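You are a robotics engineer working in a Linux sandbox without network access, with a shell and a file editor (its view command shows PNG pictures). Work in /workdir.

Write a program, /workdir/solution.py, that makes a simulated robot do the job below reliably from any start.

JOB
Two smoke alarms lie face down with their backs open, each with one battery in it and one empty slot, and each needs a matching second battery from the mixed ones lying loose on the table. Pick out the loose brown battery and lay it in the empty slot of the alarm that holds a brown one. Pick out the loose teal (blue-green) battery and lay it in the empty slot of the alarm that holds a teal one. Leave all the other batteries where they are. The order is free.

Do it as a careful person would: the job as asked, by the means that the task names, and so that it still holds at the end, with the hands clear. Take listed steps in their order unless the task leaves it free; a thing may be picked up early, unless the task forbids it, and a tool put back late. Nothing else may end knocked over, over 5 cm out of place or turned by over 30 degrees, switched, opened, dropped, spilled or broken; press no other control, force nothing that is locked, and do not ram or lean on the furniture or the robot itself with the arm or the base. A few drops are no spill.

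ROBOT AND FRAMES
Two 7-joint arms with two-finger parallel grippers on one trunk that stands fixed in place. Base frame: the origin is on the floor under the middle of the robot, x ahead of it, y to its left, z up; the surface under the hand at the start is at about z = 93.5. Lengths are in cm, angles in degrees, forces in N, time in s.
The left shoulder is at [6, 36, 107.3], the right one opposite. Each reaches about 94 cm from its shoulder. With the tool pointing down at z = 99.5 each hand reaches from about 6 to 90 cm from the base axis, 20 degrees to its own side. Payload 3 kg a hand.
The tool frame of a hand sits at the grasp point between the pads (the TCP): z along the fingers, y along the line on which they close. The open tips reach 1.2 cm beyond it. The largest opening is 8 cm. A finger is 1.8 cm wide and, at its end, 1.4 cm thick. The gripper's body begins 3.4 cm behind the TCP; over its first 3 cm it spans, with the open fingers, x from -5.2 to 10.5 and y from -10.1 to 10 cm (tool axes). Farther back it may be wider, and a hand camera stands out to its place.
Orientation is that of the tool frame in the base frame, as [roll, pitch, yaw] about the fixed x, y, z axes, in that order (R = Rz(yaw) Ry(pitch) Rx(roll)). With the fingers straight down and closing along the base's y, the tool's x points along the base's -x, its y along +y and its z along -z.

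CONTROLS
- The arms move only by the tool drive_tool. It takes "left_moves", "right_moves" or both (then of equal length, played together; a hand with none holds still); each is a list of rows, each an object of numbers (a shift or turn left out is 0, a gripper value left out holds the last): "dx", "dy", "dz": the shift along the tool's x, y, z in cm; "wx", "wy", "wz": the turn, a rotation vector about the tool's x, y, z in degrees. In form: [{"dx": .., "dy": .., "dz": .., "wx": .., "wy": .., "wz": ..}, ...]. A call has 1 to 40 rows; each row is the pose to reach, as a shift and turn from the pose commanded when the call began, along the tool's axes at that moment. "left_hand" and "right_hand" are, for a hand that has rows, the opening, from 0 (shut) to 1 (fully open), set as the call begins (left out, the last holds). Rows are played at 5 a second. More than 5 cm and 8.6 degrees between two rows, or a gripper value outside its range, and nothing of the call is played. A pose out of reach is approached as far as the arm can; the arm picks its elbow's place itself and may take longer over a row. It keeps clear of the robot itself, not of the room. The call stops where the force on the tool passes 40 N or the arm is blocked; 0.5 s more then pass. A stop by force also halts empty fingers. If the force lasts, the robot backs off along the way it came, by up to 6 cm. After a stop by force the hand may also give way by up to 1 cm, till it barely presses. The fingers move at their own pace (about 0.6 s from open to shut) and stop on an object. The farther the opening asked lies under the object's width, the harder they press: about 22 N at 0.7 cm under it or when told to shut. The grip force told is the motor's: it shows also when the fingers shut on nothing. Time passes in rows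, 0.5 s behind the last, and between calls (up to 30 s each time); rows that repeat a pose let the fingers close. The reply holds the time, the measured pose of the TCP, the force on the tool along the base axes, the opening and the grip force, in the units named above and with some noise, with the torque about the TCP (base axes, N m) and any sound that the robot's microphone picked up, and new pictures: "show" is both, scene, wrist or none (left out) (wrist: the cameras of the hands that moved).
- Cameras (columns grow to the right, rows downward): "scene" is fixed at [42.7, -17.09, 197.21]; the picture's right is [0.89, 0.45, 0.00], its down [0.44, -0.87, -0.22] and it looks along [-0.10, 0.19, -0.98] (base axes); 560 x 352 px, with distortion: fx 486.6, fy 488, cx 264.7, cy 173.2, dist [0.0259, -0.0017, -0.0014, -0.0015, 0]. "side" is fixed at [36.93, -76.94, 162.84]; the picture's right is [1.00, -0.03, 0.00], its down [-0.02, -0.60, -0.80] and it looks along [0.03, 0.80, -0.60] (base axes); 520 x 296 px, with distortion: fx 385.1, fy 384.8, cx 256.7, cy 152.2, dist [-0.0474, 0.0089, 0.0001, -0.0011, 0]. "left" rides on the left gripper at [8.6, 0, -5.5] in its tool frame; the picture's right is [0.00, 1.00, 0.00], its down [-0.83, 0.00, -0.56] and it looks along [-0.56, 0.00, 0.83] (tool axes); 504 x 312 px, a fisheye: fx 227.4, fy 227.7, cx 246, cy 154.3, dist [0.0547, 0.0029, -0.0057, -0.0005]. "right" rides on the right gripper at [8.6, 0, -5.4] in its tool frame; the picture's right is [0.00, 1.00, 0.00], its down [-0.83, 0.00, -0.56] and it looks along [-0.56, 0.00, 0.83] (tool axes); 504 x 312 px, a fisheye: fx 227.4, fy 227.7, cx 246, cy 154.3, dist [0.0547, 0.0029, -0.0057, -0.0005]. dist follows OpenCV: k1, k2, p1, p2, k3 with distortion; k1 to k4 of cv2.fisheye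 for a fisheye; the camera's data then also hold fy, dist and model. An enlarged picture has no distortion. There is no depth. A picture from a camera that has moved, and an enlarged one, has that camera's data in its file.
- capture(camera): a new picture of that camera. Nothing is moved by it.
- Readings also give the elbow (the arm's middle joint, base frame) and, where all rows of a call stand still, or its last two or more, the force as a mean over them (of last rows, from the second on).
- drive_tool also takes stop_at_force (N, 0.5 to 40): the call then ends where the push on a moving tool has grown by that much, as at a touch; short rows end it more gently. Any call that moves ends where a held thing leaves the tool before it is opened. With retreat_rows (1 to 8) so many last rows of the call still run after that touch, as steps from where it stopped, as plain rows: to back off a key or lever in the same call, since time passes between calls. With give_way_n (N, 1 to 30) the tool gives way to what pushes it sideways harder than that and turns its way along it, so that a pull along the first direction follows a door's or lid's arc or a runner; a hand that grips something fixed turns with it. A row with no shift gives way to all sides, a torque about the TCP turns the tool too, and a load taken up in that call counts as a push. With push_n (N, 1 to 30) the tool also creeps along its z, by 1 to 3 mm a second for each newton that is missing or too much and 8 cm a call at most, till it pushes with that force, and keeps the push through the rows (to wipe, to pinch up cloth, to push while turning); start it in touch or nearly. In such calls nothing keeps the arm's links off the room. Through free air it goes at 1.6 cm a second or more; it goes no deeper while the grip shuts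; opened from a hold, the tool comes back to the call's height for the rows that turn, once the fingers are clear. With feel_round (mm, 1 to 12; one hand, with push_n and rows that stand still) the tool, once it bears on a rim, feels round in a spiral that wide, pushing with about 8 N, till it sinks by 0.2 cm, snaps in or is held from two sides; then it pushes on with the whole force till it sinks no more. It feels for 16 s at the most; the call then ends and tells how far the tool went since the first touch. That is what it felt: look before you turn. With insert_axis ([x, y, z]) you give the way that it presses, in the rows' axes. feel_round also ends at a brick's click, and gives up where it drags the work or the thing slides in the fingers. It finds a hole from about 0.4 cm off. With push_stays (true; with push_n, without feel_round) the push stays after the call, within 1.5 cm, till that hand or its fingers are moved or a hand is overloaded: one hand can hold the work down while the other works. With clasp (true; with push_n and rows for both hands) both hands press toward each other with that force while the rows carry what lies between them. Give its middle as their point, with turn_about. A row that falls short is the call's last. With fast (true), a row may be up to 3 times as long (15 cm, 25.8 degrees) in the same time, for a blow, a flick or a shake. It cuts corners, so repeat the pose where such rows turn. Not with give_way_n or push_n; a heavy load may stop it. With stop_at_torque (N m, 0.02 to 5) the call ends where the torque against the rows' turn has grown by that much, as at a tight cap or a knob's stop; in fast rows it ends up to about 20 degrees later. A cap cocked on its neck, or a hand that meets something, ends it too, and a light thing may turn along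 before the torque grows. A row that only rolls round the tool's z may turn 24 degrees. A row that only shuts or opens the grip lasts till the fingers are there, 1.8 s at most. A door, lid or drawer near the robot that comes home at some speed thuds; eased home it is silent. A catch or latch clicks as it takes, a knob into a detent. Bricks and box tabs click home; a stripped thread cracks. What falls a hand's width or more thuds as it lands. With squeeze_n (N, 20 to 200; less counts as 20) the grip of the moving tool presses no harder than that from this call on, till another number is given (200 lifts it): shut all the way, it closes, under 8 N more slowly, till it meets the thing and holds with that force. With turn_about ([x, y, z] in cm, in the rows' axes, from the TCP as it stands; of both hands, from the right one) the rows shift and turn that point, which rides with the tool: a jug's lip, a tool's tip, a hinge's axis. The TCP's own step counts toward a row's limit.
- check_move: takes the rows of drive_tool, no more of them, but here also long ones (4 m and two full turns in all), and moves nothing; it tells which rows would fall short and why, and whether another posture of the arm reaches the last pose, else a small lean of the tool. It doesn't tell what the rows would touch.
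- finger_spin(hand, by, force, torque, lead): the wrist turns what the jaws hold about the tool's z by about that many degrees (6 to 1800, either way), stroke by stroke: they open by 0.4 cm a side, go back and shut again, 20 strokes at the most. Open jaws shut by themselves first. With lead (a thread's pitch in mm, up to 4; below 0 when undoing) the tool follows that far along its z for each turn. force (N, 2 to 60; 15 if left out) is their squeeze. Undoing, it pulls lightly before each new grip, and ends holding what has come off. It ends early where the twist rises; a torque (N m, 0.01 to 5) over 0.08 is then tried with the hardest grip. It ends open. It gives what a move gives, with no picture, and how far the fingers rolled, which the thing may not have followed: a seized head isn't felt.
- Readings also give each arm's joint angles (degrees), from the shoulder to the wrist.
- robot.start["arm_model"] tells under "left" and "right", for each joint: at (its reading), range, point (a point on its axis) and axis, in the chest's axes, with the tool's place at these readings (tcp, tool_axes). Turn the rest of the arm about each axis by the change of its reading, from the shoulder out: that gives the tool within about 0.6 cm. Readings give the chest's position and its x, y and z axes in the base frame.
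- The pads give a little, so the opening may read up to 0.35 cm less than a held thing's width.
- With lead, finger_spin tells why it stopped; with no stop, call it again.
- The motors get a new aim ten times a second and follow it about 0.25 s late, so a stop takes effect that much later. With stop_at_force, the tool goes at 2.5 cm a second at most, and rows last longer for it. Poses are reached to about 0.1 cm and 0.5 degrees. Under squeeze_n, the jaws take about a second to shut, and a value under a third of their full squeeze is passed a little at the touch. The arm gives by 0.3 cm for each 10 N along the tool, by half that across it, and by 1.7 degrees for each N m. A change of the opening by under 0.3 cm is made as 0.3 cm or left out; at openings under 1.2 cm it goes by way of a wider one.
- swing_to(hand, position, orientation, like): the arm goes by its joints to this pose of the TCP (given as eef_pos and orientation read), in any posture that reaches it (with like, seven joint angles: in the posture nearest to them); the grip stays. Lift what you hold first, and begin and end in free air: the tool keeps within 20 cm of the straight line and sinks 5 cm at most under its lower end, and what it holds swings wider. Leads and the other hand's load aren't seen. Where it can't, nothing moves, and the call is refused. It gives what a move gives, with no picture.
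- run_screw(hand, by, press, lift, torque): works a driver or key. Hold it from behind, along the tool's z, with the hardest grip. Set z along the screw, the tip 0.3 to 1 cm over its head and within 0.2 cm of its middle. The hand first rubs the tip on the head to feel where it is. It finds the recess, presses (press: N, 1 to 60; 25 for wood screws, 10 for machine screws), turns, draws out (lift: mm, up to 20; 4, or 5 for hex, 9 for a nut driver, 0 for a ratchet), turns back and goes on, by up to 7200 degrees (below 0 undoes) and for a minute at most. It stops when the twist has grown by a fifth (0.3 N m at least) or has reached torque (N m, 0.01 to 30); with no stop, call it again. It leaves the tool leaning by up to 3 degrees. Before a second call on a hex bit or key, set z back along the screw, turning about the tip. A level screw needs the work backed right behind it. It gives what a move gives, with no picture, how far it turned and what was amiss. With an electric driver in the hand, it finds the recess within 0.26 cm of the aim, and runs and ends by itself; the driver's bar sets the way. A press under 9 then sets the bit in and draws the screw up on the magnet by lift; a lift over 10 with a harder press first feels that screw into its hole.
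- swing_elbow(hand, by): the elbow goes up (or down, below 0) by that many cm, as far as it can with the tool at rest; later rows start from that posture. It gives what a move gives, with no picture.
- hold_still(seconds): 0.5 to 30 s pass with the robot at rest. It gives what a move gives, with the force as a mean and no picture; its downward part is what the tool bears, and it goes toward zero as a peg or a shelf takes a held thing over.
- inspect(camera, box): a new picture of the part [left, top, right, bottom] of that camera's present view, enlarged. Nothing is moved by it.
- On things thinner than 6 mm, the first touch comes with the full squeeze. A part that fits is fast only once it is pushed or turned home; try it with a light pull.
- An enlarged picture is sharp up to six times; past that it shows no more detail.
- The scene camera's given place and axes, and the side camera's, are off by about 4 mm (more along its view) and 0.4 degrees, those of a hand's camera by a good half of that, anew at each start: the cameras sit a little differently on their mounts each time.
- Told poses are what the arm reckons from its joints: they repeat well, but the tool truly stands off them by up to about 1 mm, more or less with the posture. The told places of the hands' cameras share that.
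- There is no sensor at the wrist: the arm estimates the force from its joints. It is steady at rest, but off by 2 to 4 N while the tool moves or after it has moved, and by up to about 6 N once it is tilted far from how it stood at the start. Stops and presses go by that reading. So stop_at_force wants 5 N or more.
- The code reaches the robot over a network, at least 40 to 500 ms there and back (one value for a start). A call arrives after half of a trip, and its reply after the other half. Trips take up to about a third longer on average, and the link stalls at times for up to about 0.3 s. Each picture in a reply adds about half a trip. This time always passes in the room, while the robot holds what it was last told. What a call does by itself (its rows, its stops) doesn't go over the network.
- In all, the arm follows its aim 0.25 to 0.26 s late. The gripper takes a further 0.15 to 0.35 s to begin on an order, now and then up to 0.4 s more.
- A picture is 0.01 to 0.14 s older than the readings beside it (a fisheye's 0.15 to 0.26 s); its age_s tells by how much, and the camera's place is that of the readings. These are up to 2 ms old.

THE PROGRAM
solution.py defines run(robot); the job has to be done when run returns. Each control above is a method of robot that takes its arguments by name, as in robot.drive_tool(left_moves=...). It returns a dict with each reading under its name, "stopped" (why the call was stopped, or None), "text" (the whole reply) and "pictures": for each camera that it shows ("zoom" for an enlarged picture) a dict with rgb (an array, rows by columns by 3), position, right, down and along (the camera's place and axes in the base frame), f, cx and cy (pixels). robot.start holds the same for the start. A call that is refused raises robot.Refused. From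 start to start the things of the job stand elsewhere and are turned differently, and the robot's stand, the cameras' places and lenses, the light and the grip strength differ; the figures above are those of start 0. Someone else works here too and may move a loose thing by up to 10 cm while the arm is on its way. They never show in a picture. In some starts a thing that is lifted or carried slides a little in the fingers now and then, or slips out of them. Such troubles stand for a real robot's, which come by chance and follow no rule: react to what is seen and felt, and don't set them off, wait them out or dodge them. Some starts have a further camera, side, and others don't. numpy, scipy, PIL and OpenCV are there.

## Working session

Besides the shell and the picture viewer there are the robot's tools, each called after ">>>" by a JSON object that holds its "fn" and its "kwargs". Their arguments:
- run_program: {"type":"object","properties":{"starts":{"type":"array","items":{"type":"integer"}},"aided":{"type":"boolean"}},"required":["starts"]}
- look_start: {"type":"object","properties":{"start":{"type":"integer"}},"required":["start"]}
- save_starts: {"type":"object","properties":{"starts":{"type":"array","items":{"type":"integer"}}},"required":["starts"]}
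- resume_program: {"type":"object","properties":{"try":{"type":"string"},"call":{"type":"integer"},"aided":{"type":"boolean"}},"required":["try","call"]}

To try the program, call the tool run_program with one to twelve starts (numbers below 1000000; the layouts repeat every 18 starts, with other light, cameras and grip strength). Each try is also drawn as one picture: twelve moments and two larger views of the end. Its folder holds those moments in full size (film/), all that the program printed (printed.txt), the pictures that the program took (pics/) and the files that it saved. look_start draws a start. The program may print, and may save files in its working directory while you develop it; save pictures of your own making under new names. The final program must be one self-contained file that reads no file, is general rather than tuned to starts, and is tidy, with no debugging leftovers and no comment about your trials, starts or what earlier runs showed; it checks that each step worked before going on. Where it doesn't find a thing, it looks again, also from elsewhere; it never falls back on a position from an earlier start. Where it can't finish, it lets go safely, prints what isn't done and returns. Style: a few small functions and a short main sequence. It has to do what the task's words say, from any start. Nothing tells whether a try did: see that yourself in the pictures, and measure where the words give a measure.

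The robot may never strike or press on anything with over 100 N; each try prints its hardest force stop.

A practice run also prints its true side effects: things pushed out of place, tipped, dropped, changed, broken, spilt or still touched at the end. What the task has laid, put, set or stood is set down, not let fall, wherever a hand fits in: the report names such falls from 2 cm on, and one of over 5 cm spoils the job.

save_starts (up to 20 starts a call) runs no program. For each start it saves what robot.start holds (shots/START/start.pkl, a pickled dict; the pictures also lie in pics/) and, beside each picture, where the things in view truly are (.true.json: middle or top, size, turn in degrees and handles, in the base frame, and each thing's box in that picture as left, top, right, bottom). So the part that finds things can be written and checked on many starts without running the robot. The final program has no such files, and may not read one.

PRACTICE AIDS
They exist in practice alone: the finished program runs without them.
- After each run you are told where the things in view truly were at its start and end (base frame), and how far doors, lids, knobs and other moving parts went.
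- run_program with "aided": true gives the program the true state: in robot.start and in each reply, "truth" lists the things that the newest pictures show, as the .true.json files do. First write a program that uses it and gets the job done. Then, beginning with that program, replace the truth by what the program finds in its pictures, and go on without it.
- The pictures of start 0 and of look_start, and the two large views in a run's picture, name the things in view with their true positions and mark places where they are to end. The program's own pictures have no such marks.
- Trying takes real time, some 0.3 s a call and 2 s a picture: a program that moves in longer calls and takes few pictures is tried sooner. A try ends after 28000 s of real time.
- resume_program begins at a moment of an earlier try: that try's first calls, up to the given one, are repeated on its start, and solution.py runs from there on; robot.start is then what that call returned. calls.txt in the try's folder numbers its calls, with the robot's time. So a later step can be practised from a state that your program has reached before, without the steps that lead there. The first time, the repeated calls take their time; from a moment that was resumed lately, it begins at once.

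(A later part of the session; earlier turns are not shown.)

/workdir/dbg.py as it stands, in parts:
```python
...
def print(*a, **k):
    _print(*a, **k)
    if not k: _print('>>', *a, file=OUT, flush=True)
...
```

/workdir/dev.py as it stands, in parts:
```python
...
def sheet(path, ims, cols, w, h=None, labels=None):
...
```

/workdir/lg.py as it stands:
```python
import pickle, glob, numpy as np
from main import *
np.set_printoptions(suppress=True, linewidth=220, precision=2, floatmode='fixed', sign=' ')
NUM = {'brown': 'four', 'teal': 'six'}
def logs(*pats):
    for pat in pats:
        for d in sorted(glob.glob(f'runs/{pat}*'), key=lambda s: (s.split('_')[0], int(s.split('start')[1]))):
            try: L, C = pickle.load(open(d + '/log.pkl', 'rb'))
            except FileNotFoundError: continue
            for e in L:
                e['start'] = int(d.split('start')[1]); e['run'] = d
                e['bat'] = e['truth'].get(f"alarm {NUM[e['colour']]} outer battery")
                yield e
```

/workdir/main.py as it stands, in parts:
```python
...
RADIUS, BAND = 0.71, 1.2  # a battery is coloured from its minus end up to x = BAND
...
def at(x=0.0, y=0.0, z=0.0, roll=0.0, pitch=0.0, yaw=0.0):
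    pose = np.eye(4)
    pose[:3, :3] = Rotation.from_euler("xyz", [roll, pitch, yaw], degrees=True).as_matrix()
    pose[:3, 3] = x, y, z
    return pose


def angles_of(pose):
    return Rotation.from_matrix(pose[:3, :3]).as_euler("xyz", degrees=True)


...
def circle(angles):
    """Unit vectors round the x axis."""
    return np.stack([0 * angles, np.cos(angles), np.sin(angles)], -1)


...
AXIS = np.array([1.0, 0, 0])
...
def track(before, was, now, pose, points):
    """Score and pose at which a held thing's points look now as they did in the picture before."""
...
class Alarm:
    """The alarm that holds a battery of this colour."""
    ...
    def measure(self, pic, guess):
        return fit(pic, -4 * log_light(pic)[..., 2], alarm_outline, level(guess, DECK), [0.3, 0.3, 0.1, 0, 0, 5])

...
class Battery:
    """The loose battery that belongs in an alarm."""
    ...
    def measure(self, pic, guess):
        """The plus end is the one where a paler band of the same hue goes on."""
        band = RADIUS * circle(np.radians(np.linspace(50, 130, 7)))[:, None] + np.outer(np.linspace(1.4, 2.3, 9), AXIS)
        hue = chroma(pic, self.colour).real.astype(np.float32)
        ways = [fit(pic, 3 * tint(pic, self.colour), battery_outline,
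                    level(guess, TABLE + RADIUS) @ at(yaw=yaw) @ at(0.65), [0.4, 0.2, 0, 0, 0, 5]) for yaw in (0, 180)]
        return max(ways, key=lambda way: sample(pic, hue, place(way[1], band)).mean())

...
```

>>> {"fn": "run_program", "kwargs": {"starts": [1302,1303,1304,1305,1306,1307], "aided": true}}

```text
start 1302: the program ran to its end; ended at 319 s after 188 calls; force stops 0; side effects: none; picture: runs/016_start1302/film.png
truly, at the start (base frame, cm): alarm four outer battery middle [43.5, 4.3, 94.2], turned -153.0 degrees; alarm four outer battery slot top [55.1, -7.1, 96.3], turned -90.0 degrees; alarm six outer battery middle [51.5, 24.4, 94.2], turned 128.0 degrees; alarm six outer battery slot top [55.1, 17.9, 96.3], turned -90.0 degrees; alarm four inner battery middle [54.9, -8.7, 97.0], turned -180.0 degrees; number four smoke alarm middle [55.0, -10.0, 95.8], turned -90.0 degrees; alarm six inner battery middle [54.9, 16.3, 97.0], turned -180.0 degrees; number six smoke alarm middle [55.0, 15.0, 95.8], turned -90.0 degrees; load button middle [67.4, 25.4, 95.8], slid to -0.0 (shut 0.0, open 0.2); spent battery middle [50.0, 2.5, 94.2], turned -50.0 degrees; battery tester middle [70.0, 27.0, 95.4], turned -86.0 degrees; new battery middle [38.0, -10.0, 94.2], turned -20.0 degrees; rechargeable battery middle [38.0, 15.0, 94.2], turned 30.0 degrees; alarm back plate middle [65.0, -28.0, 93.8], turned -90.0 degrees; pen middle [63.0, 52.0, 94.0], turned -78.0 degrees; alarm back plate middle [80.0, 10.0, 93.8], turned -90.0 degrees
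truly, at the end (base frame, cm): alarm four outer battery middle [55.2, -7.0, 97.0], turned -1.0 degrees; alarm four outer battery slot top [55.2, -7.0, 96.3], turned -91.0 degrees; alarm six outer battery middle [51.3, 24.2, 94.2], turned 129.0 degrees; alarm six outer battery slot top [55.1, 17.9, 96.3], turned -90.0 degrees; pen middle [63.0, 52.0, 94.0], turned -78.0 degrees; new battery box front clip middle [73.1, -56.0, 97.9], turned to -0.0 degrees (shut 0.0, open 95.0); empty battery carton middle [70.5, 58.5, 95.0], turned -76.0 degrees; test record pad middle [64.0, 70.0, 93.8], turned -87.0 degrees; alarm back plate middle [65.0, -28.0, 93.8], turned -90.0 degrees; alarm six inner battery middle [54.9, 16.3, 97.0], turned -180.0 degrees; rechargeable battery middle [38.0, 15.0, 94.2], turned 30.0 degrees
truly, parts that move: load button slides from 0 (shut) to 2 (open) mm: -0 at the start, -0 to -0 on the way, -0 at the end; new battery box front clip turns from 0 (shut) to 95 (open) degrees: -0 at the start, -0 to -0 on the way, -0 at the end; alarm four outer battery slot spring slides from 0 (shut) to 4 (open) mm: -0 at the start, -0 to 2.2 on the way, 2.2 at the end; alarm four inner battery slot spring slides from 0 (shut) to 4 (open) mm: 2 at the start, 2 to 2.2 on the way, 2 at the end; alarm six outer battery slot spring slides from 0 (shut) to 4 (open) mm: -0 at the start, -0 to -0 on the way, -0 at the end; alarm six inner battery slot spring slides from 0 (shut) to 4 (open) mm: 2.1 at the start, 2.1 to 2.1 on the way, 2.1 at the end; tester needle turns from 0 (shut) to 92 (open) degrees: 0 at the start, 0 to 0 on the way, 0 at the end
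The brown battery is in its slot.
Setback: the battery slipped out of the fingers
Setback: the battery has slid too far in the fingers
Setback: the right hand fell short of its goal
Setback: the battery has slid too far in the fingers
Setback: the battery has slid too far in the fingers
Not done: the teal battery is not seated in its slot.

start 1303: the program ran to its end; ended at 147 s after 112 calls; force stops 0; side effects: none; picture: runs/016_start1303/film.png
truly, at the start (base frame, cm): alarm four outer battery middle [36.8, -31.3, 94.2], turned -23.0 degrees; alarm four outer battery slot top [50.1, -17.1, 96.3], turned -90.0 degrees; alarm six outer battery middle [51.5, -9.1, 94.2], turned -51.0 degrees; alarm six outer battery slot top [50.1, 7.9, 96.3], turned -90.0 degrees; number four smoke alarm middle [50.0, -20.0, 95.8], turned -90.0 degrees; alarm four inner battery middle [49.9, -18.7, 97.0], turned -180.0 degrees; alarm six inner battery middle [49.9, 6.3, 97.0], turned -180.0 degrees; number six smoke alarm middle [50.0, 5.0, 95.8], turned -90.0 degrees; alarm back plate middle [60.0, -38.0, 93.8], turned -90.0 degrees; load button middle [62.4, 15.4, 95.8], slid to -0.0 (shut 0.0, open 0.2); new battery middle [33.0, -20.0, 94.2], turned -20.0 degrees; battery tester middle [65.0, 17.0, 95.4], turned -86.0 degrees; spent battery middle [45.0, -7.5, 94.2], turned -50.0 degrees; alarm back plate middle [75.0, 0.0, 93.8], turned -90.0 degrees; rechargeable battery middle [33.0, 5.0, 94.2], turned 30.0 degrees; number five smoke alarm middle [77.0, -41.6, 96.0], turned -78.0 degrees
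truly, at the end (base frame, cm): alarm four outer battery middle [50.3, -17.1, 97.0], turned -1.0 degrees; alarm four outer battery slot top [50.3, -17.0, 96.3], turned -91.0 degrees; alarm six outer battery middle [50.3, 8.0, 97.0], turned 0.0 degrees; alarm six outer battery slot top [50.2, 8.0, 96.3], turned -90.0 degrees; pen middle [58.0, 42.0, 94.0], turned -78.0 degrees; test record pad middle [59.0, 60.0, 93.8], turned -87.0 degrees; alarm back plate middle [60.0, -38.0, 93.8], turned -90.0 degrees; empty battery carton middle [65.5, 48.5, 95.0], turned -76.0 degrees; new battery box front clip middle [68.1, -66.0, 97.9], turned to -0.0 degrees (shut 0.0, open 95.0); number four smoke alarm middle [50.2, -19.9, 95.8], turned -91.0 degrees; alarm four inner battery middle [50.1, -18.6, 97.0], turned 179.0 degrees; new battery middle [33.0, -20.0, 94.2], turned -20.0 degrees; new battery box left clip middle [73.3, -57.1, 97.9], turned to -0.0 degrees (shut 0.0, open 95.0); rubber stamp middle [70.0, 65.5, 97.4], turned -98.0 degrees; ink pad middle [59.4, 76.5, 94.0], turned -88.0 degrees; new battery middle [72.5, -59.9, 94.5], turned 3.0 degrees
truly, parts that move: load button slides from 0 (shut) to 2 (open) mm: -0 at the start, -0 to -0 on the way, -0 at the end; new battery box left clip turns from 0 (shut) to 95 (open) degrees: -0 at the start, -0 to -0 on the way, -0 at the end; new battery box front clip turns from 0 (shut) to 95 (open) degrees: -0 at the start, -0 to -0 on the way, -0 at the end; alarm four outer battery slot spring slides from 0 (shut) to 4 (open) mm: -0 at the start, -0 to 2.2 on the way, 2.2 at the end; alarm four inner battery slot spring slides from 0 (shut) to 4 (open) mm: 2 at the start, 2 to 2.2 on the way, 2 at the end; alarm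 six outer battery slot spring slides from 0 (shut) to 4 (open) mm: -0 at the start, -0 to 2.2 on the way, 2.1 at the end; alarm six inner battery slot spring slides from 0 (shut) to 4 (open) mm: 2.1 at the start, 2.1 to 2.2 on the way, 2.1 at the end
Setback: the battery slipped out of the fingers
The brown battery is in its slot.
The teal battery is in its slot.

start 1304: the program ran to its end; ended at 279 s after 232 calls; force stops 0; side effects: none; picture: runs/016_start1304/film.png
truly, at the start (base frame, cm): alarm four outer battery middle [45.4, -25.5, 94.2], turned 149.0 degrees; alarm four outer battery slot top [45.1, -12.1, 96.3], turned -90.0 degrees; alarm six outer battery middle [26.9, 25.4, 94.2], turned 9.0 degrees; alarm six outer battery slot top [45.1, 12.9, 96.3], turned -90.0 degrees; alarm back plate middle [55.0, -33.0, 93.8], turned -90.0 degrees; alarm six outer battery slot spring middle [42.5, 12.9, 96.9], slid to -0.0 (shut 0.0, open 0.4); alarm six inner battery middle [44.9, 11.3, 97.0], turned -180.0 degrees; load button middle [57.4, 20.4, 95.8], slid to -0.0 (shut 0.0, open 0.2); number four smoke alarm middle [45.0, -15.0, 95.8], turned -90.0 degrees; alarm four inner battery middle [44.9, -13.7, 97.0], turned -180.0 degrees; number six smoke alarm middle [45.0, 10.0, 95.8], turned -90.0 degrees; battery tester middle [60.0, 22.0, 95.4], turned -86.0 degrees; number five smoke alarm middle [72.0, -36.6, 96.0], turned -78.0 degrees; alarm four outer battery slot spring middle [42.5, -12.1, 96.9], slid to -0.0 (shut 0.0, open 0.4); new battery box left clip middle [68.3, -52.1, 97.9], turned to -0.0 degrees (shut 0.0, open 95.0); rechargeable battery middle [28.0, 10.0, 94.2], turned 30.0 degrees
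truly, at the end (base frame, cm): alarm four outer battery middle [48.1, -16.2, 98.6], turned 141.0 degrees; alarm four outer battery slot top [45.2, -12.2, 96.3], turned -90.0 degrees; alarm six outer battery middle [45.0, 12.8, 97.5], turned 7.0 degrees; alarm six outer battery slot top [45.0, 13.0, 96.3], turned -88.0 degrees; pen middle [53.0, 47.0, 94.0], turned -78.0 degrees; empty battery carton middle [60.5, 53.5, 95.0], turned -76.0 degrees; test record pad middle [54.0, 65.0, 93.8], turned -87.0 degrees; new battery box front clip middle [63.1, -61.0, 97.9], turned to -0.0 degrees (shut 0.0, open 95.0); alarm back plate middle [55.0, -33.0, 93.8], turned -90.0 degrees; new battery box lid middle [68.7, -60.8, 98.7], turned -87.0 degrees; new battery middle [67.1, -56.4, 94.5], turned 3.0 degrees; new battery middle [67.5, -54.9, 94.5], turned 3.0 degrees; new battery middle [67.1, -57.9, 94.5], turned -177.0 degrees; new battery middle [67.2, -59.4, 94.5], turned 3.0 degrees; rechargeable battery middle [69.0, 51.0, 94.2], turned -11.0 degrees; new battery middle [67.3, -62.3, 94.5], turned 3.0 degrees
truly, parts that move: alarm six outer battery slot spring slides from 0 (shut) to 4 (open) mm: -0 at the start, -0 to -0 on the way, -0 at the end; load button slides from 0 (shut) to 2 (open) mm: -0 at the start, -0 to -0 on the way, -0 at the end; alarm four outer battery slot spring slides from 0 (shut) to 4 (open) mm: -0 at the start, -0 to -0 on the way, -0 at the end; new battery box left clip turns from 0 (shut) to 95 (open) degrees: -0 at the start, -0 to -0 on the way, -0 at the end; new battery box front clip turns from 0 (shut) to 95 (open) degrees: -0 at the start, -0 to -0 on the way, -0 at the end; alarm four inner battery slot spring slides from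 0 (shut) to 4 (open) mm: 2 at the start, 2 to 2 on the way, 2 at the end; tester needle turns from 0 (shut) to 92 (open) degrees: 0 at the start, 0 to 0 on the way, 0 at the end; alarm six inner battery slot spring slides from 0 (shut) to 4 (open) mm: 2.1 at the start, 2.1 to 2.1 on the way, 2.1 at the end
Setback: dropped
Setback: no loose brown battery in sight
Setback: no loose brown battery in sight
Setback: no loose brown battery in sight
Setback: no loose brown battery in sight
Not done: the brown battery is not seated in its slot.
Setback: the battery slipped out of the fingers
The teal battery is in its slot.

start 1305: the program ran to its end; ended at 235 s after 184 calls; force stops 0; side effects: none; picture: runs/016_start1305/film.png
truly, at the start (base frame, cm): alarm four outer battery middle [30.3, 2.5, 94.2], turned 11.0 degrees; alarm four outer battery slot top [50.1, -7.1, 96.3], turned -90.0 degrees; alarm six outer battery middle [40.2, 23.6, 94.2], turned -149.0 degrees; alarm six outer battery slot top [50.1, 17.9, 96.3], turned -90.0 degrees; alarm four inner battery middle [49.9, -8.7, 97.0], turned -180.0 degrees; number four smoke alarm middle [50.0, -10.0, 95.8], turned -90.0 degrees; spent battery middle [45.0, 2.5, 94.2], turned -50.0 degrees; alarm six outer battery slot spring middle [47.5, 17.9, 96.9], slid to -0.0 (shut 0.0, open 0.4); alarm six inner battery middle [49.9, 16.3, 97.0], turned -180.0 degrees; number six smoke alarm middle [50.0, 15.0, 95.8], turned -90.0 degrees; new battery middle [33.0, -10.0, 94.2], turned -20.0 degrees; load button middle [62.4, 25.4, 95.8], slid to -0.0 (shut 0.0, open 0.2); rechargeable battery middle [33.0, 15.0, 94.2], turned 30.0 degrees; alarm back plate middle [60.0, -28.0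, 93.8], turned -90.0 degrees; battery tester middle [65.0, 27.0, 95.4], turned -86.0 degrees; alarm back plate middle [75.0, 10.0, 93.8], turned -90.0 degrees
truly, at the end (base frame, cm): alarm four outer battery middle [51.7, -7.2, 97.0], turned -4.0 degrees; alarm four outer battery slot top [51.7, -7.1, 96.3], turned -94.0 degrees; alarm six outer battery middle [53.2, 16.8, 98.7], turned 0.0 degrees; alarm six outer battery slot top [50.1, 17.9, 96.3], turned -90.0 degrees; pen middle [58.0, 52.0, 94.0], turned -78.0 degrees; empty battery carton middle [65.5, 58.5, 95.0], turned -76.0 degrees; test record pad middle [59.0, 70.0, 93.8], turned -87.0 degrees; alarm back plate middle [60.0, -28.0, 93.8], turned -90.0 degrees; tester needle middle [65.1, 30.3, 95.9], turned to 0.0 degrees (shut 0.0, open 92.0); new battery box lid middle [73.7, -55.7, 98.7], turned -87.0 degrees; alarm six outer battery slot spring middle [47.5, 17.9, 96.9], slid to -0.0 (shut 0.0, open 0.4); new battery middle [72.1, -51.4, 94.5], turned 3.0 degrees; load button middle [62.4, 25.4, 95.8], slid to -0.0 (shut 0.0, open 0.2); new battery middle [72.1, -52.9, 94.5], turned -177.0 degrees; new battery middle [72.2, -54.3, 94.5], turned 3.0 degrees; new battery middle [72.5, -49.9, 94.5], turned 3.0 degrees
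truly, parts that move: alarm six outer battery slot spring slides from 0 (shut) to 4 (open) mm: -0 at the start, -0 to -0 on the way, -0 at the end; load button slides from 0 (shut) to 2 (open) mm: -0 at the start, -0 to -0 on the way, -0 at the end; new battery box front clip turns from 0 (shut) to 95 (open) degrees: -0 at the start, -0 to -0 on the way, -0 at the end; new battery box left clip turns from 0 (shut) to 95 (open) degrees: -0 at the start, -0 to -0 on the way, -0 at the end; alarm four outer battery slot spring slides from 0 (shut) to 4 (open) mm: -0 at the start, -0 to 2.2 on the way, 2.2 at the end; alarm four inner battery slot spring slides from 0 (shut) to 4 (open) mm: 2 at the start, 2 to 2.2 on the way, 2 at the end; alarm six inner battery slot spring slides from 0 (shut) to 4 (open) mm: 2.1 at the start, 2.1 to 2.1 on the way, 2.1 at the end; tester cradle spring slides from 0 (shut) to 4 (open) mm: -0 at the start, -0 to -0 on the way, -0 at the end
Setback: the battery slipped out of the fingers
Setback: the brown slot shows as raised
The brown battery is in its slot.
Setback: the battery slipped out of the fingers
Setback: lost sight of the loose teal battery
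Setback: no loose teal battery in sight
Setback: lost sight of the loose teal battery
Setback: lost sight of the loose teal battery
Not done: the teal battery is not seated in its slot.

start 1306: the program ran to its end; ended at 139 s after 99 calls; force stops 0; side effects: none; picture: runs/016_start1306/film.png
truly, at the start (base frame, cm): alarm four outer battery middle [27.6, 15.2, 94.2], turned 73.0 degrees; alarm four outer battery slot top [50.1, -12.1, 96.3], turned -90.0 degrees; alarm six outer battery middle [42.8, 19.6, 94.2], turned 65.0 degrees; alarm six outer battery slot top [50.1, 12.9, 96.3], turned -90.0 degrees; alarm four inner battery middle [49.9, -13.7, 97.0], turned -180.0 degrees; pen middle [58.0, 47.0, 94.0], turned -78.0 degrees; number four smoke alarm middle [50.0, -15.0, 95.8], turned -90.0 degrees; empty battery carton middle [65.5, 53.5, 95.0], turned -76.0 degrees; load button middle [62.4, 20.4, 95.8], slid to -0.0 (shut 0.0, open 0.2); spent battery middle [45.0, -2.5, 94.2], turned -50.0 degrees; battery tester middle [65.0, 22.0, 95.4], turned -86.0 degrees; paint brush middle [76.0, 38.0, 94.3], turned -28.0 degrees; rechargeable battery middle [74.0, 51.0, 94.2], turned -11.0 degrees; number six smoke alarm middle [50.0, 10.0, 95.8], turned -90.0 degrees; test record pad middle [59.0, 65.0, 93.8], turned -87.0 degrees; rechargeable battery middle [75.5, 54.5, 94.2], turned -2.0 degrees
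truly, at the end (base frame, cm): alarm four outer battery middle [50.3, -11.9, 97.0], turned 0.0 degrees; alarm four outer battery slot top [50.3, -11.9, 96.3], turned -91.0 degrees; alarm six outer battery middle [50.3, 13.0, 97.0], turned 0.0 degrees; alarm six outer battery slot top [50.3, 12.9, 96.3], turned -90.0 degrees; pen middle [58.0, 47.0, 94.0], turned -78.0 degrees; test record pad middle [59.0, 65.0, 93.8], turned -87.0 degrees; empty battery carton middle [65.5, 53.5, 95.0], turned -76.0 degrees; alarm back plate middle [60.0, -33.0, 93.8], turned -90.0 degrees; new battery box lid middle [73.7, -60.8, 98.7], turned -87.0 degrees; new battery middle [72.1, -56.4, 94.5], turned 3.0 degrees; new battery middle [72.5, -54.9, 94.5], turned 3.0 degrees; new battery middle [72.1, -57.9, 94.5], turned -177.0 degrees; new battery middle [72.2, -59.4, 94.5], turned 3.0 degrees; rechargeable battery middle [74.0, 51.0, 94.2], turned -11.0 degrees; new battery middle [72.3, -62.3, 94.5], turned 3.0 degrees; new battery box middle [73.7, -60.8, 96.1], turned -87.0 degrees
truly, parts that move: load button slides from 0 (shut) to 2 (open) mm: -0 at the start, -0 to -0 on the way, -0 at the end; new battery box front clip turns from 0 (shut) to 95 (open) degrees: -0 at the start, -0 to -0 on the way, -0 at the end; new battery box left clip turns from 0 (shut) to 95 (open) degrees: -0 at the start, -0 to -0 on the way, -0 at the end; alarm six test button slides from 0 (shut) to 1 (open) mm: -0 at the start, -0 to -0 on the way, -0 at the end; alarm four outer battery slot spring slides from 0 (shut) to 4 (open) mm: -0 at the start, -0 to 2.3 on the way, 2.3 at the end; alarm four inner battery slot spring slides from 0 (shut) to 4 (open) mm: 2 at the start, 2 to 2.2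 on the way, 2 at the end; alarm six outer battery slot spring slides from 0 (shut) to 4 (open) mm: -0 at the start, -0 to 2.2 on the way, 2.1 at the end; alarm six inner battery slot spring slides from 0 (shut) to 4 (open) mm: 2.1 at the start, 2.1 to 2.2 on the way, 2.1 at the end
The brown battery is in its slot.
The teal battery is in its slot.

start 1307: the program ran to its end; ended at 180 s after 109 calls; force stops 0; side effects: none; picture: runs/016_start1307/film.png
truly, at the start (base frame, cm): alarm four outer battery middle [39.6, -24.1, 94.2], turned -122.0 degrees; alarm four outer battery slot top [50.1, -12.1, 96.3], turned -90.0 degrees; alarm six outer battery middle [30.0, 19.1, 94.2], turned 11.0 degrees; alarm six outer battery slot top [50.1, 12.9, 96.3], turned -90.0 degrees; alarm six inner battery middle [49.9, 11.3, 97.0], turned -180.0 degrees; load button middle [62.4, 20.4, 95.8], slid to -0.0 (shut 0.0, open 0.2); number six smoke alarm middle [50.0, 10.0, 95.8], turned -90.0 degrees; battery tester middle [65.0, 22.0, 95.4], turned -86.0 degrees; alarm four inner battery middle [49.9, -13.7, 97.0], turned -180.0 degrees; number four smoke alarm middle [50.0, -15.0, 95.8], turned -90.0 degrees; alarm back plate middle [60.0, -33.0, 93.8], turned -90.0 degrees; rechargeable battery middle [33.0, 10.0, 94.2], turned 30.0 degrees; spent battery middle [45.0, -2.5, 94.2], turned -50.0 degrees; pen middle [58.0, 47.0, 94.0], turned -78.0 degrees; paint brush middle [76.0, 38.0, 94.3], turned -28.0 degrees; new battery middle [33.0, -15.0, 94.2], turned -20.0 degrees
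truly, at the end (base frame, cm): alarm four outer battery middle [50.3, -12.1, 97.0], turned 0.0 degrees; alarm four outer battery slot top [50.3, -12.0, 96.3], turned -90.0 degrees; alarm six outer battery middle [50.3, 12.7, 97.0], turned 0.0 degrees; alarm six outer battery slot top [50.3, 12.8, 96.3], turned -90.0 degrees; pen middle [58.0, 47.0, 94.0], turned -78.0 degrees; test record pad middle [59.0, 65.0, 93.8], turned -87.0 degrees; empty battery carton middle [65.5, 53.5, 95.0], turned -76.0 degrees; alarm back plate middle [60.0, -33.0, 93.8], turned -90.0 degrees; new battery box front clip middle [68.1, -61.0, 97.9], turned to -0.0 degrees (shut 0.0, open 95.0); new battery box left clip middle [73.4, -52.1, 97.9], turned to -0.0 degrees (shut 0.0, open 95.0); new battery box lid middle [73.7, -60.7, 98.7], turned -87.0 degrees; new battery middle [72.1, -56.4, 94.5], turned 3.0 degrees; new battery middle [72.5, -54.9, 94.5], turned 3.0 degrees; new battery middle [72.1, -57.9, 94.5], turned -177.0 degrees; new battery middle [72.2, -59.3, 94.5], turned 3.0 degrees; rechargeable battery middle [74.0, 51.0, 94.2], turned -11.0 degrees
truly, parts that move: load button slides from 0 (shut) to 2 (open) mm: -0 at the start, -0 to -0 on the way, -0 at the end; new battery box left clip turns from 0 (shut) to 95 (open) degrees: -0 at the start, -0 to -0 on the way, -0 at the end; new battery box front clip turns from 0 (shut) to 95 (open) degrees: -0 at the start, -0 to -0 on the way, -0 at the end; alarm four test button slides from 0 (shut) to 1 (open) mm: -0 at the start, -0 to -0 on the way, -0 at the end; alarm four inner battery slot spring slides from 0 (shut) to 4 (open) mm: 2 at the start, 2 to 2.2 on the way, 2 at the end; alarm four outer battery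 slot spring slides from 0 (shut) to 4 (open) mm: -0 at the start, -0 to 2.2 on the way, 2.2 at the end; alarm six outer battery slot spring slides from 0 (shut) to 4 (open) mm: -0 at the start, -0 to 2.2 on the way, 2.1 at the end; alarm six inner battery slot spring slides from 0 (shut) to 4 (open) mm: 2.1 at the start, 2.1 to 2.2 on the way, 2.1 at the end
The brown battery is in its slot.
The teal battery is in its slot.
```

```bash
cd /workdir && grep -h "FAULT\|in hand\|>>\|loose\|!" runs/016_start1302/log.txt | grep -v scene | cut -c1-130; echo; grep -A12 "FAULT droptilt" runs/016_start1304/log.txt | grep -v "alarm with" | cut -c1-110; grep -A3 "FAULT tilt" runs/016_start1303/log.txt | grep "in hand"; cat > t16.py <<'E'
from lg import *
from dev import sheet
E=[e for e in logs('016_start1302') if 'in_hand' in e and e['colour']=='teal'][1:5]
E+=[e for e in logs('016_start1304') if e.get('state')][-1:]+[e for e in logs('016_start1304') if e.get('state') and e['colour']=='brown'][-1:]
E+=[e for e in logs('016_start1305') if e.get('state') and e['colour']=='teal'][-1:]+[e for e in logs('016_start1305') if e.get('state')=='raised' and e['cam']!='scene'][:1]
ims=[];lab=[]
for e in E:
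    im=e['pic']['rgb'].astype(float); ims.append(im*190/np.percentile(im,97)); lab.append(str(e['start'])+' '+e.get('state',''))
sheet('v/a.png',ims,4,330,330,lab)
E
python t16.py
```

```text
14 t18 right loose brown battery [43.53  4.23 94.21] yaw -153 fit 0.70 err [0.01 0.08 0.01] -0.3
   FAULT tilt12
   in hand gap 1.3 seen 0.80 [ 0.94 -0.00 -0.88] pitch -0.3 true [ 0.81  0.11 -0.80] 1.0
   in hand gap 1.3 seen 0.84 [ 0.89 -0.00 -0.86] pitch -0.0 true [ 0.86  0.05 -0.80] -0.5
>> The brown battery is in its slot.
58 t86 right loose teal battery [51.52 24.37 94.21] yaw 128 fit 0.53 err [-0.04 -0.00  0.01] 0.4
   FAULT droplift
>> Setback: the battery slipped out of the fingers
83 t126 right loose teal battery [51.48 24.38 94.21] yaw 128 fit 0.52 err [-0.00  0.02  0.01] 0.1
   in hand gap 1.3 seen 0.34 [ 0.86  0.03 -0.72] pitch -31.4 true [ 0.81  0.04 -1.02] 1.9
>> Setback: the battery has slid too far in the fingers
111 t176 right loose teal battery [51.54 24.30 94.21] yaw 128 fit 0.53 err [-0.03 -0.03  0.01] 0.4
   in hand gap 1.3 seen 0.27 [ 0.55  0.01 -0.92] pitch -23.5 true [ 0.75  0.11 -0.90] 0.9
   ! 121 ['lay', 'drive'] None ['right hand out of reach, approached as far as the arm can: row 4 (row 4: the arm is stretched; sh
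   ! 122 ['lay', 'drive'] None ['right hand out of reach, approached as far as the arm can: row 1 (row 1: the arm is stretched; sh
>> Setback: the right hand fell short of its goal
141 t229 right loose teal battery [51.50 24.23 94.21] yaw 129 fit 0.55 err [-0.05  0.05  0.01] -0.0
   in hand gap 1.3 seen 0.17 [ 0.49  0.00 -1.28] pitch -23.9 true [ 0.89  0.04 -0.87] 1.9
>> Setback: the battery has slid too far in the fingers
170 t280 right loose teal battery [51.40 24.18 94.21] yaw 129 fit 0.54 err [-0.01  0.01  0.01] 0.1
   in hand gap 1.3 seen 0.21 [ 0.55 -0.00 -1.31] pitch -26.7 true [ 0.73  0.05 -0.93] 0.9
>> Setback: the battery has slid too far in the fingers
>> Not done: the teal battery is not seated in its slot.

   FAULT droptilt
>> Setback: the battery slipped out of the fingers
   state raised [0.48 0.71 0.70 0.58] ([45.0, 12.8, 97.5], 12)
   cal 0.97 [-8.56  0.10  5.92]
   state seated [0.61 0.60 0.57 0.47] ([45.0, 12.8, 97.5], 12)
>> The teal battery is in its slot.
   in hand gap 1.3 seen 0.83 [ 0.87 -0.00 -1.04] pitch 2.7 true [ 0.86 -0.01 -0.99] 2.9
   in hand gap 1.3 seen 0.80 [ 0.89  0.00 -1.05] pitch 2.5 true [ 0.85  0.00 -1.04] 3.4
```

View /workdir/v/a.png

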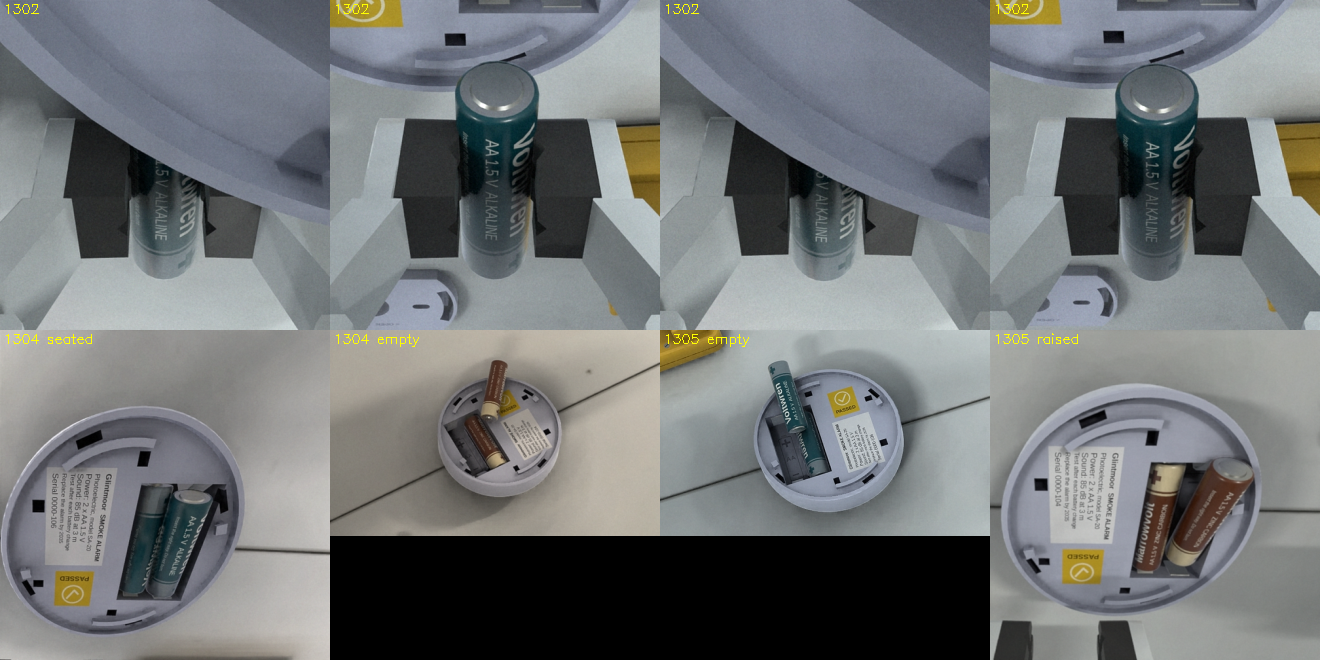

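```bash
cd /workdir && cat > t25.py <<'E'
from lg import *
from multiprocessing import Pool
cv2.setNumThreads(1)
PAIRS=[]
for e in logs('012','014','015_start120[0-6]','016_start1302'):
    if 'pick' in e['stack'] and 'sight' in e['stack']: pre=e
    if 'in_hand' in e:
        if e['hand'][2,3]<97: ref=e; n=0
        elif n==0 and (e['run'][5:8]!='012' or e['in_hand'][0,3]<0 and abs(angles_of(e['hand'])[1])>10): PAIRS.append((pre,ref,e)); n=1
PAIRS=[(p,r,e) for p,r,e in PAIRS if e['bat']]
def surf(end,a,disc):
    top = RADIUS * circle(np.radians(np.linspace(90-a, 90+a, 9)))[:, None] + np.outer(np.linspace(-2.45, 2.35, 40), AXIS)
    D = circle(np.radians(np.arange(0, 360, 24)))[:, None] * np.linspace(0.1, 0.7, 7)[:, None] + end * 2.47 * AXIS
    return np.vstack([*top, *D] if disc else [*top])
import main
def job(a):
    R=[]; rng=np.random.default_rng(1); X=[]
    r0=main.refine; main.refine=lambda s,p,sp,bl: r0(s,p,[0.3,0.03,0.3,a[2],9,0],bl)
    for pre,r,e in PAIRS:
        nom=e['hand']@e['in_hand']; b=e['bat']
        true=at(*b['centre'],pitch=b['tilt'],yaw=angles_of(nom)[2])
        real=e['start']==1206 and e['colour']=='brown' or e['start']==1302 and e['colour']=='teal'
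        S=at(-0.9)@at(rng.uniform(-.4,.4),0,-rng.uniform(0,.4),pitch=rng.uniform(-5,22))@at(0.9)
        was=Battery(Alarm(e['colour'])).measure(pre['pic'],r['hand']@r['in_hand']@at(-0.65))[1]
        sc,p=track(pre['pic'],was,e['pic'],nom@(at() if real else inv(S)),surf(-np.sign(e['in_hand'][0,3]),a[0],a[1]))
        d=at(pitch=20)@inv(p)@true; row=[sc,d[0,3],d[2,3],angles_of(d)[1]-20]
        (X if real else R).append(row)
    main.refine=r0
    r=np.array(R); return '%s %d min %.2f med %s std %s max %s bad %d real %s'%(a,len(r),r[:,0].min(),np.median(r,0),r.std(0)[1:],abs(r).max(0)[1:],(abs(r[:,1])>.3).sum(),np.array(X[:2]).ravel())
if __name__=='__main__':
    with Pool(2) as P:
        for s in P.map(job,[(50,1,0),(50,0,0),(50,1,6),(35,1,6)]): print(s)
E
time python t25.py
```

```text
(50, 1, 0) 28 min 0.15 med [ 0.29 -1.16  0.18 35.40] std [  0.58   0.42  16.85] max [  1.48   0.87  45.34] bad 23 real [  0.15  -0.75  -0.48  21.10   0.20  -0.07   0.72 -18.22]
(50, 0, 0) 28 min 0.14 med [ 0.23 -0.25 -0.10  8.87] std [ 0.29  0.23  9.38] max [  0.88   0.65  28.33] bad 12 real [  0.15  -0.37  -0.57  17.78   0.25  -0.19   0.85 -20.18]
(50, 1, 6) 28 min 0.20 med [ 0.31 -1.18 -0.05 35.38] std [  0.48   0.43  12.99] max [  1.50   1.01  47.96] bad 24 real [  0.39  -1.87   0.01  54.06   0.25   0.38   0.44 -18.03]
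(35, 1, 6) 28 min 0.18 med [ 0.29 -1.11  0.02 33.52] std [  0.56   0.27  16.37] max [  1.49   0.58  45.24] bad 21 real [  0.33   1.15   0.29 -17.09   0.23   0.34   0.50 -18.35]
real	2m52.835s
user	5m32.473s
sys	0m9.405s
```

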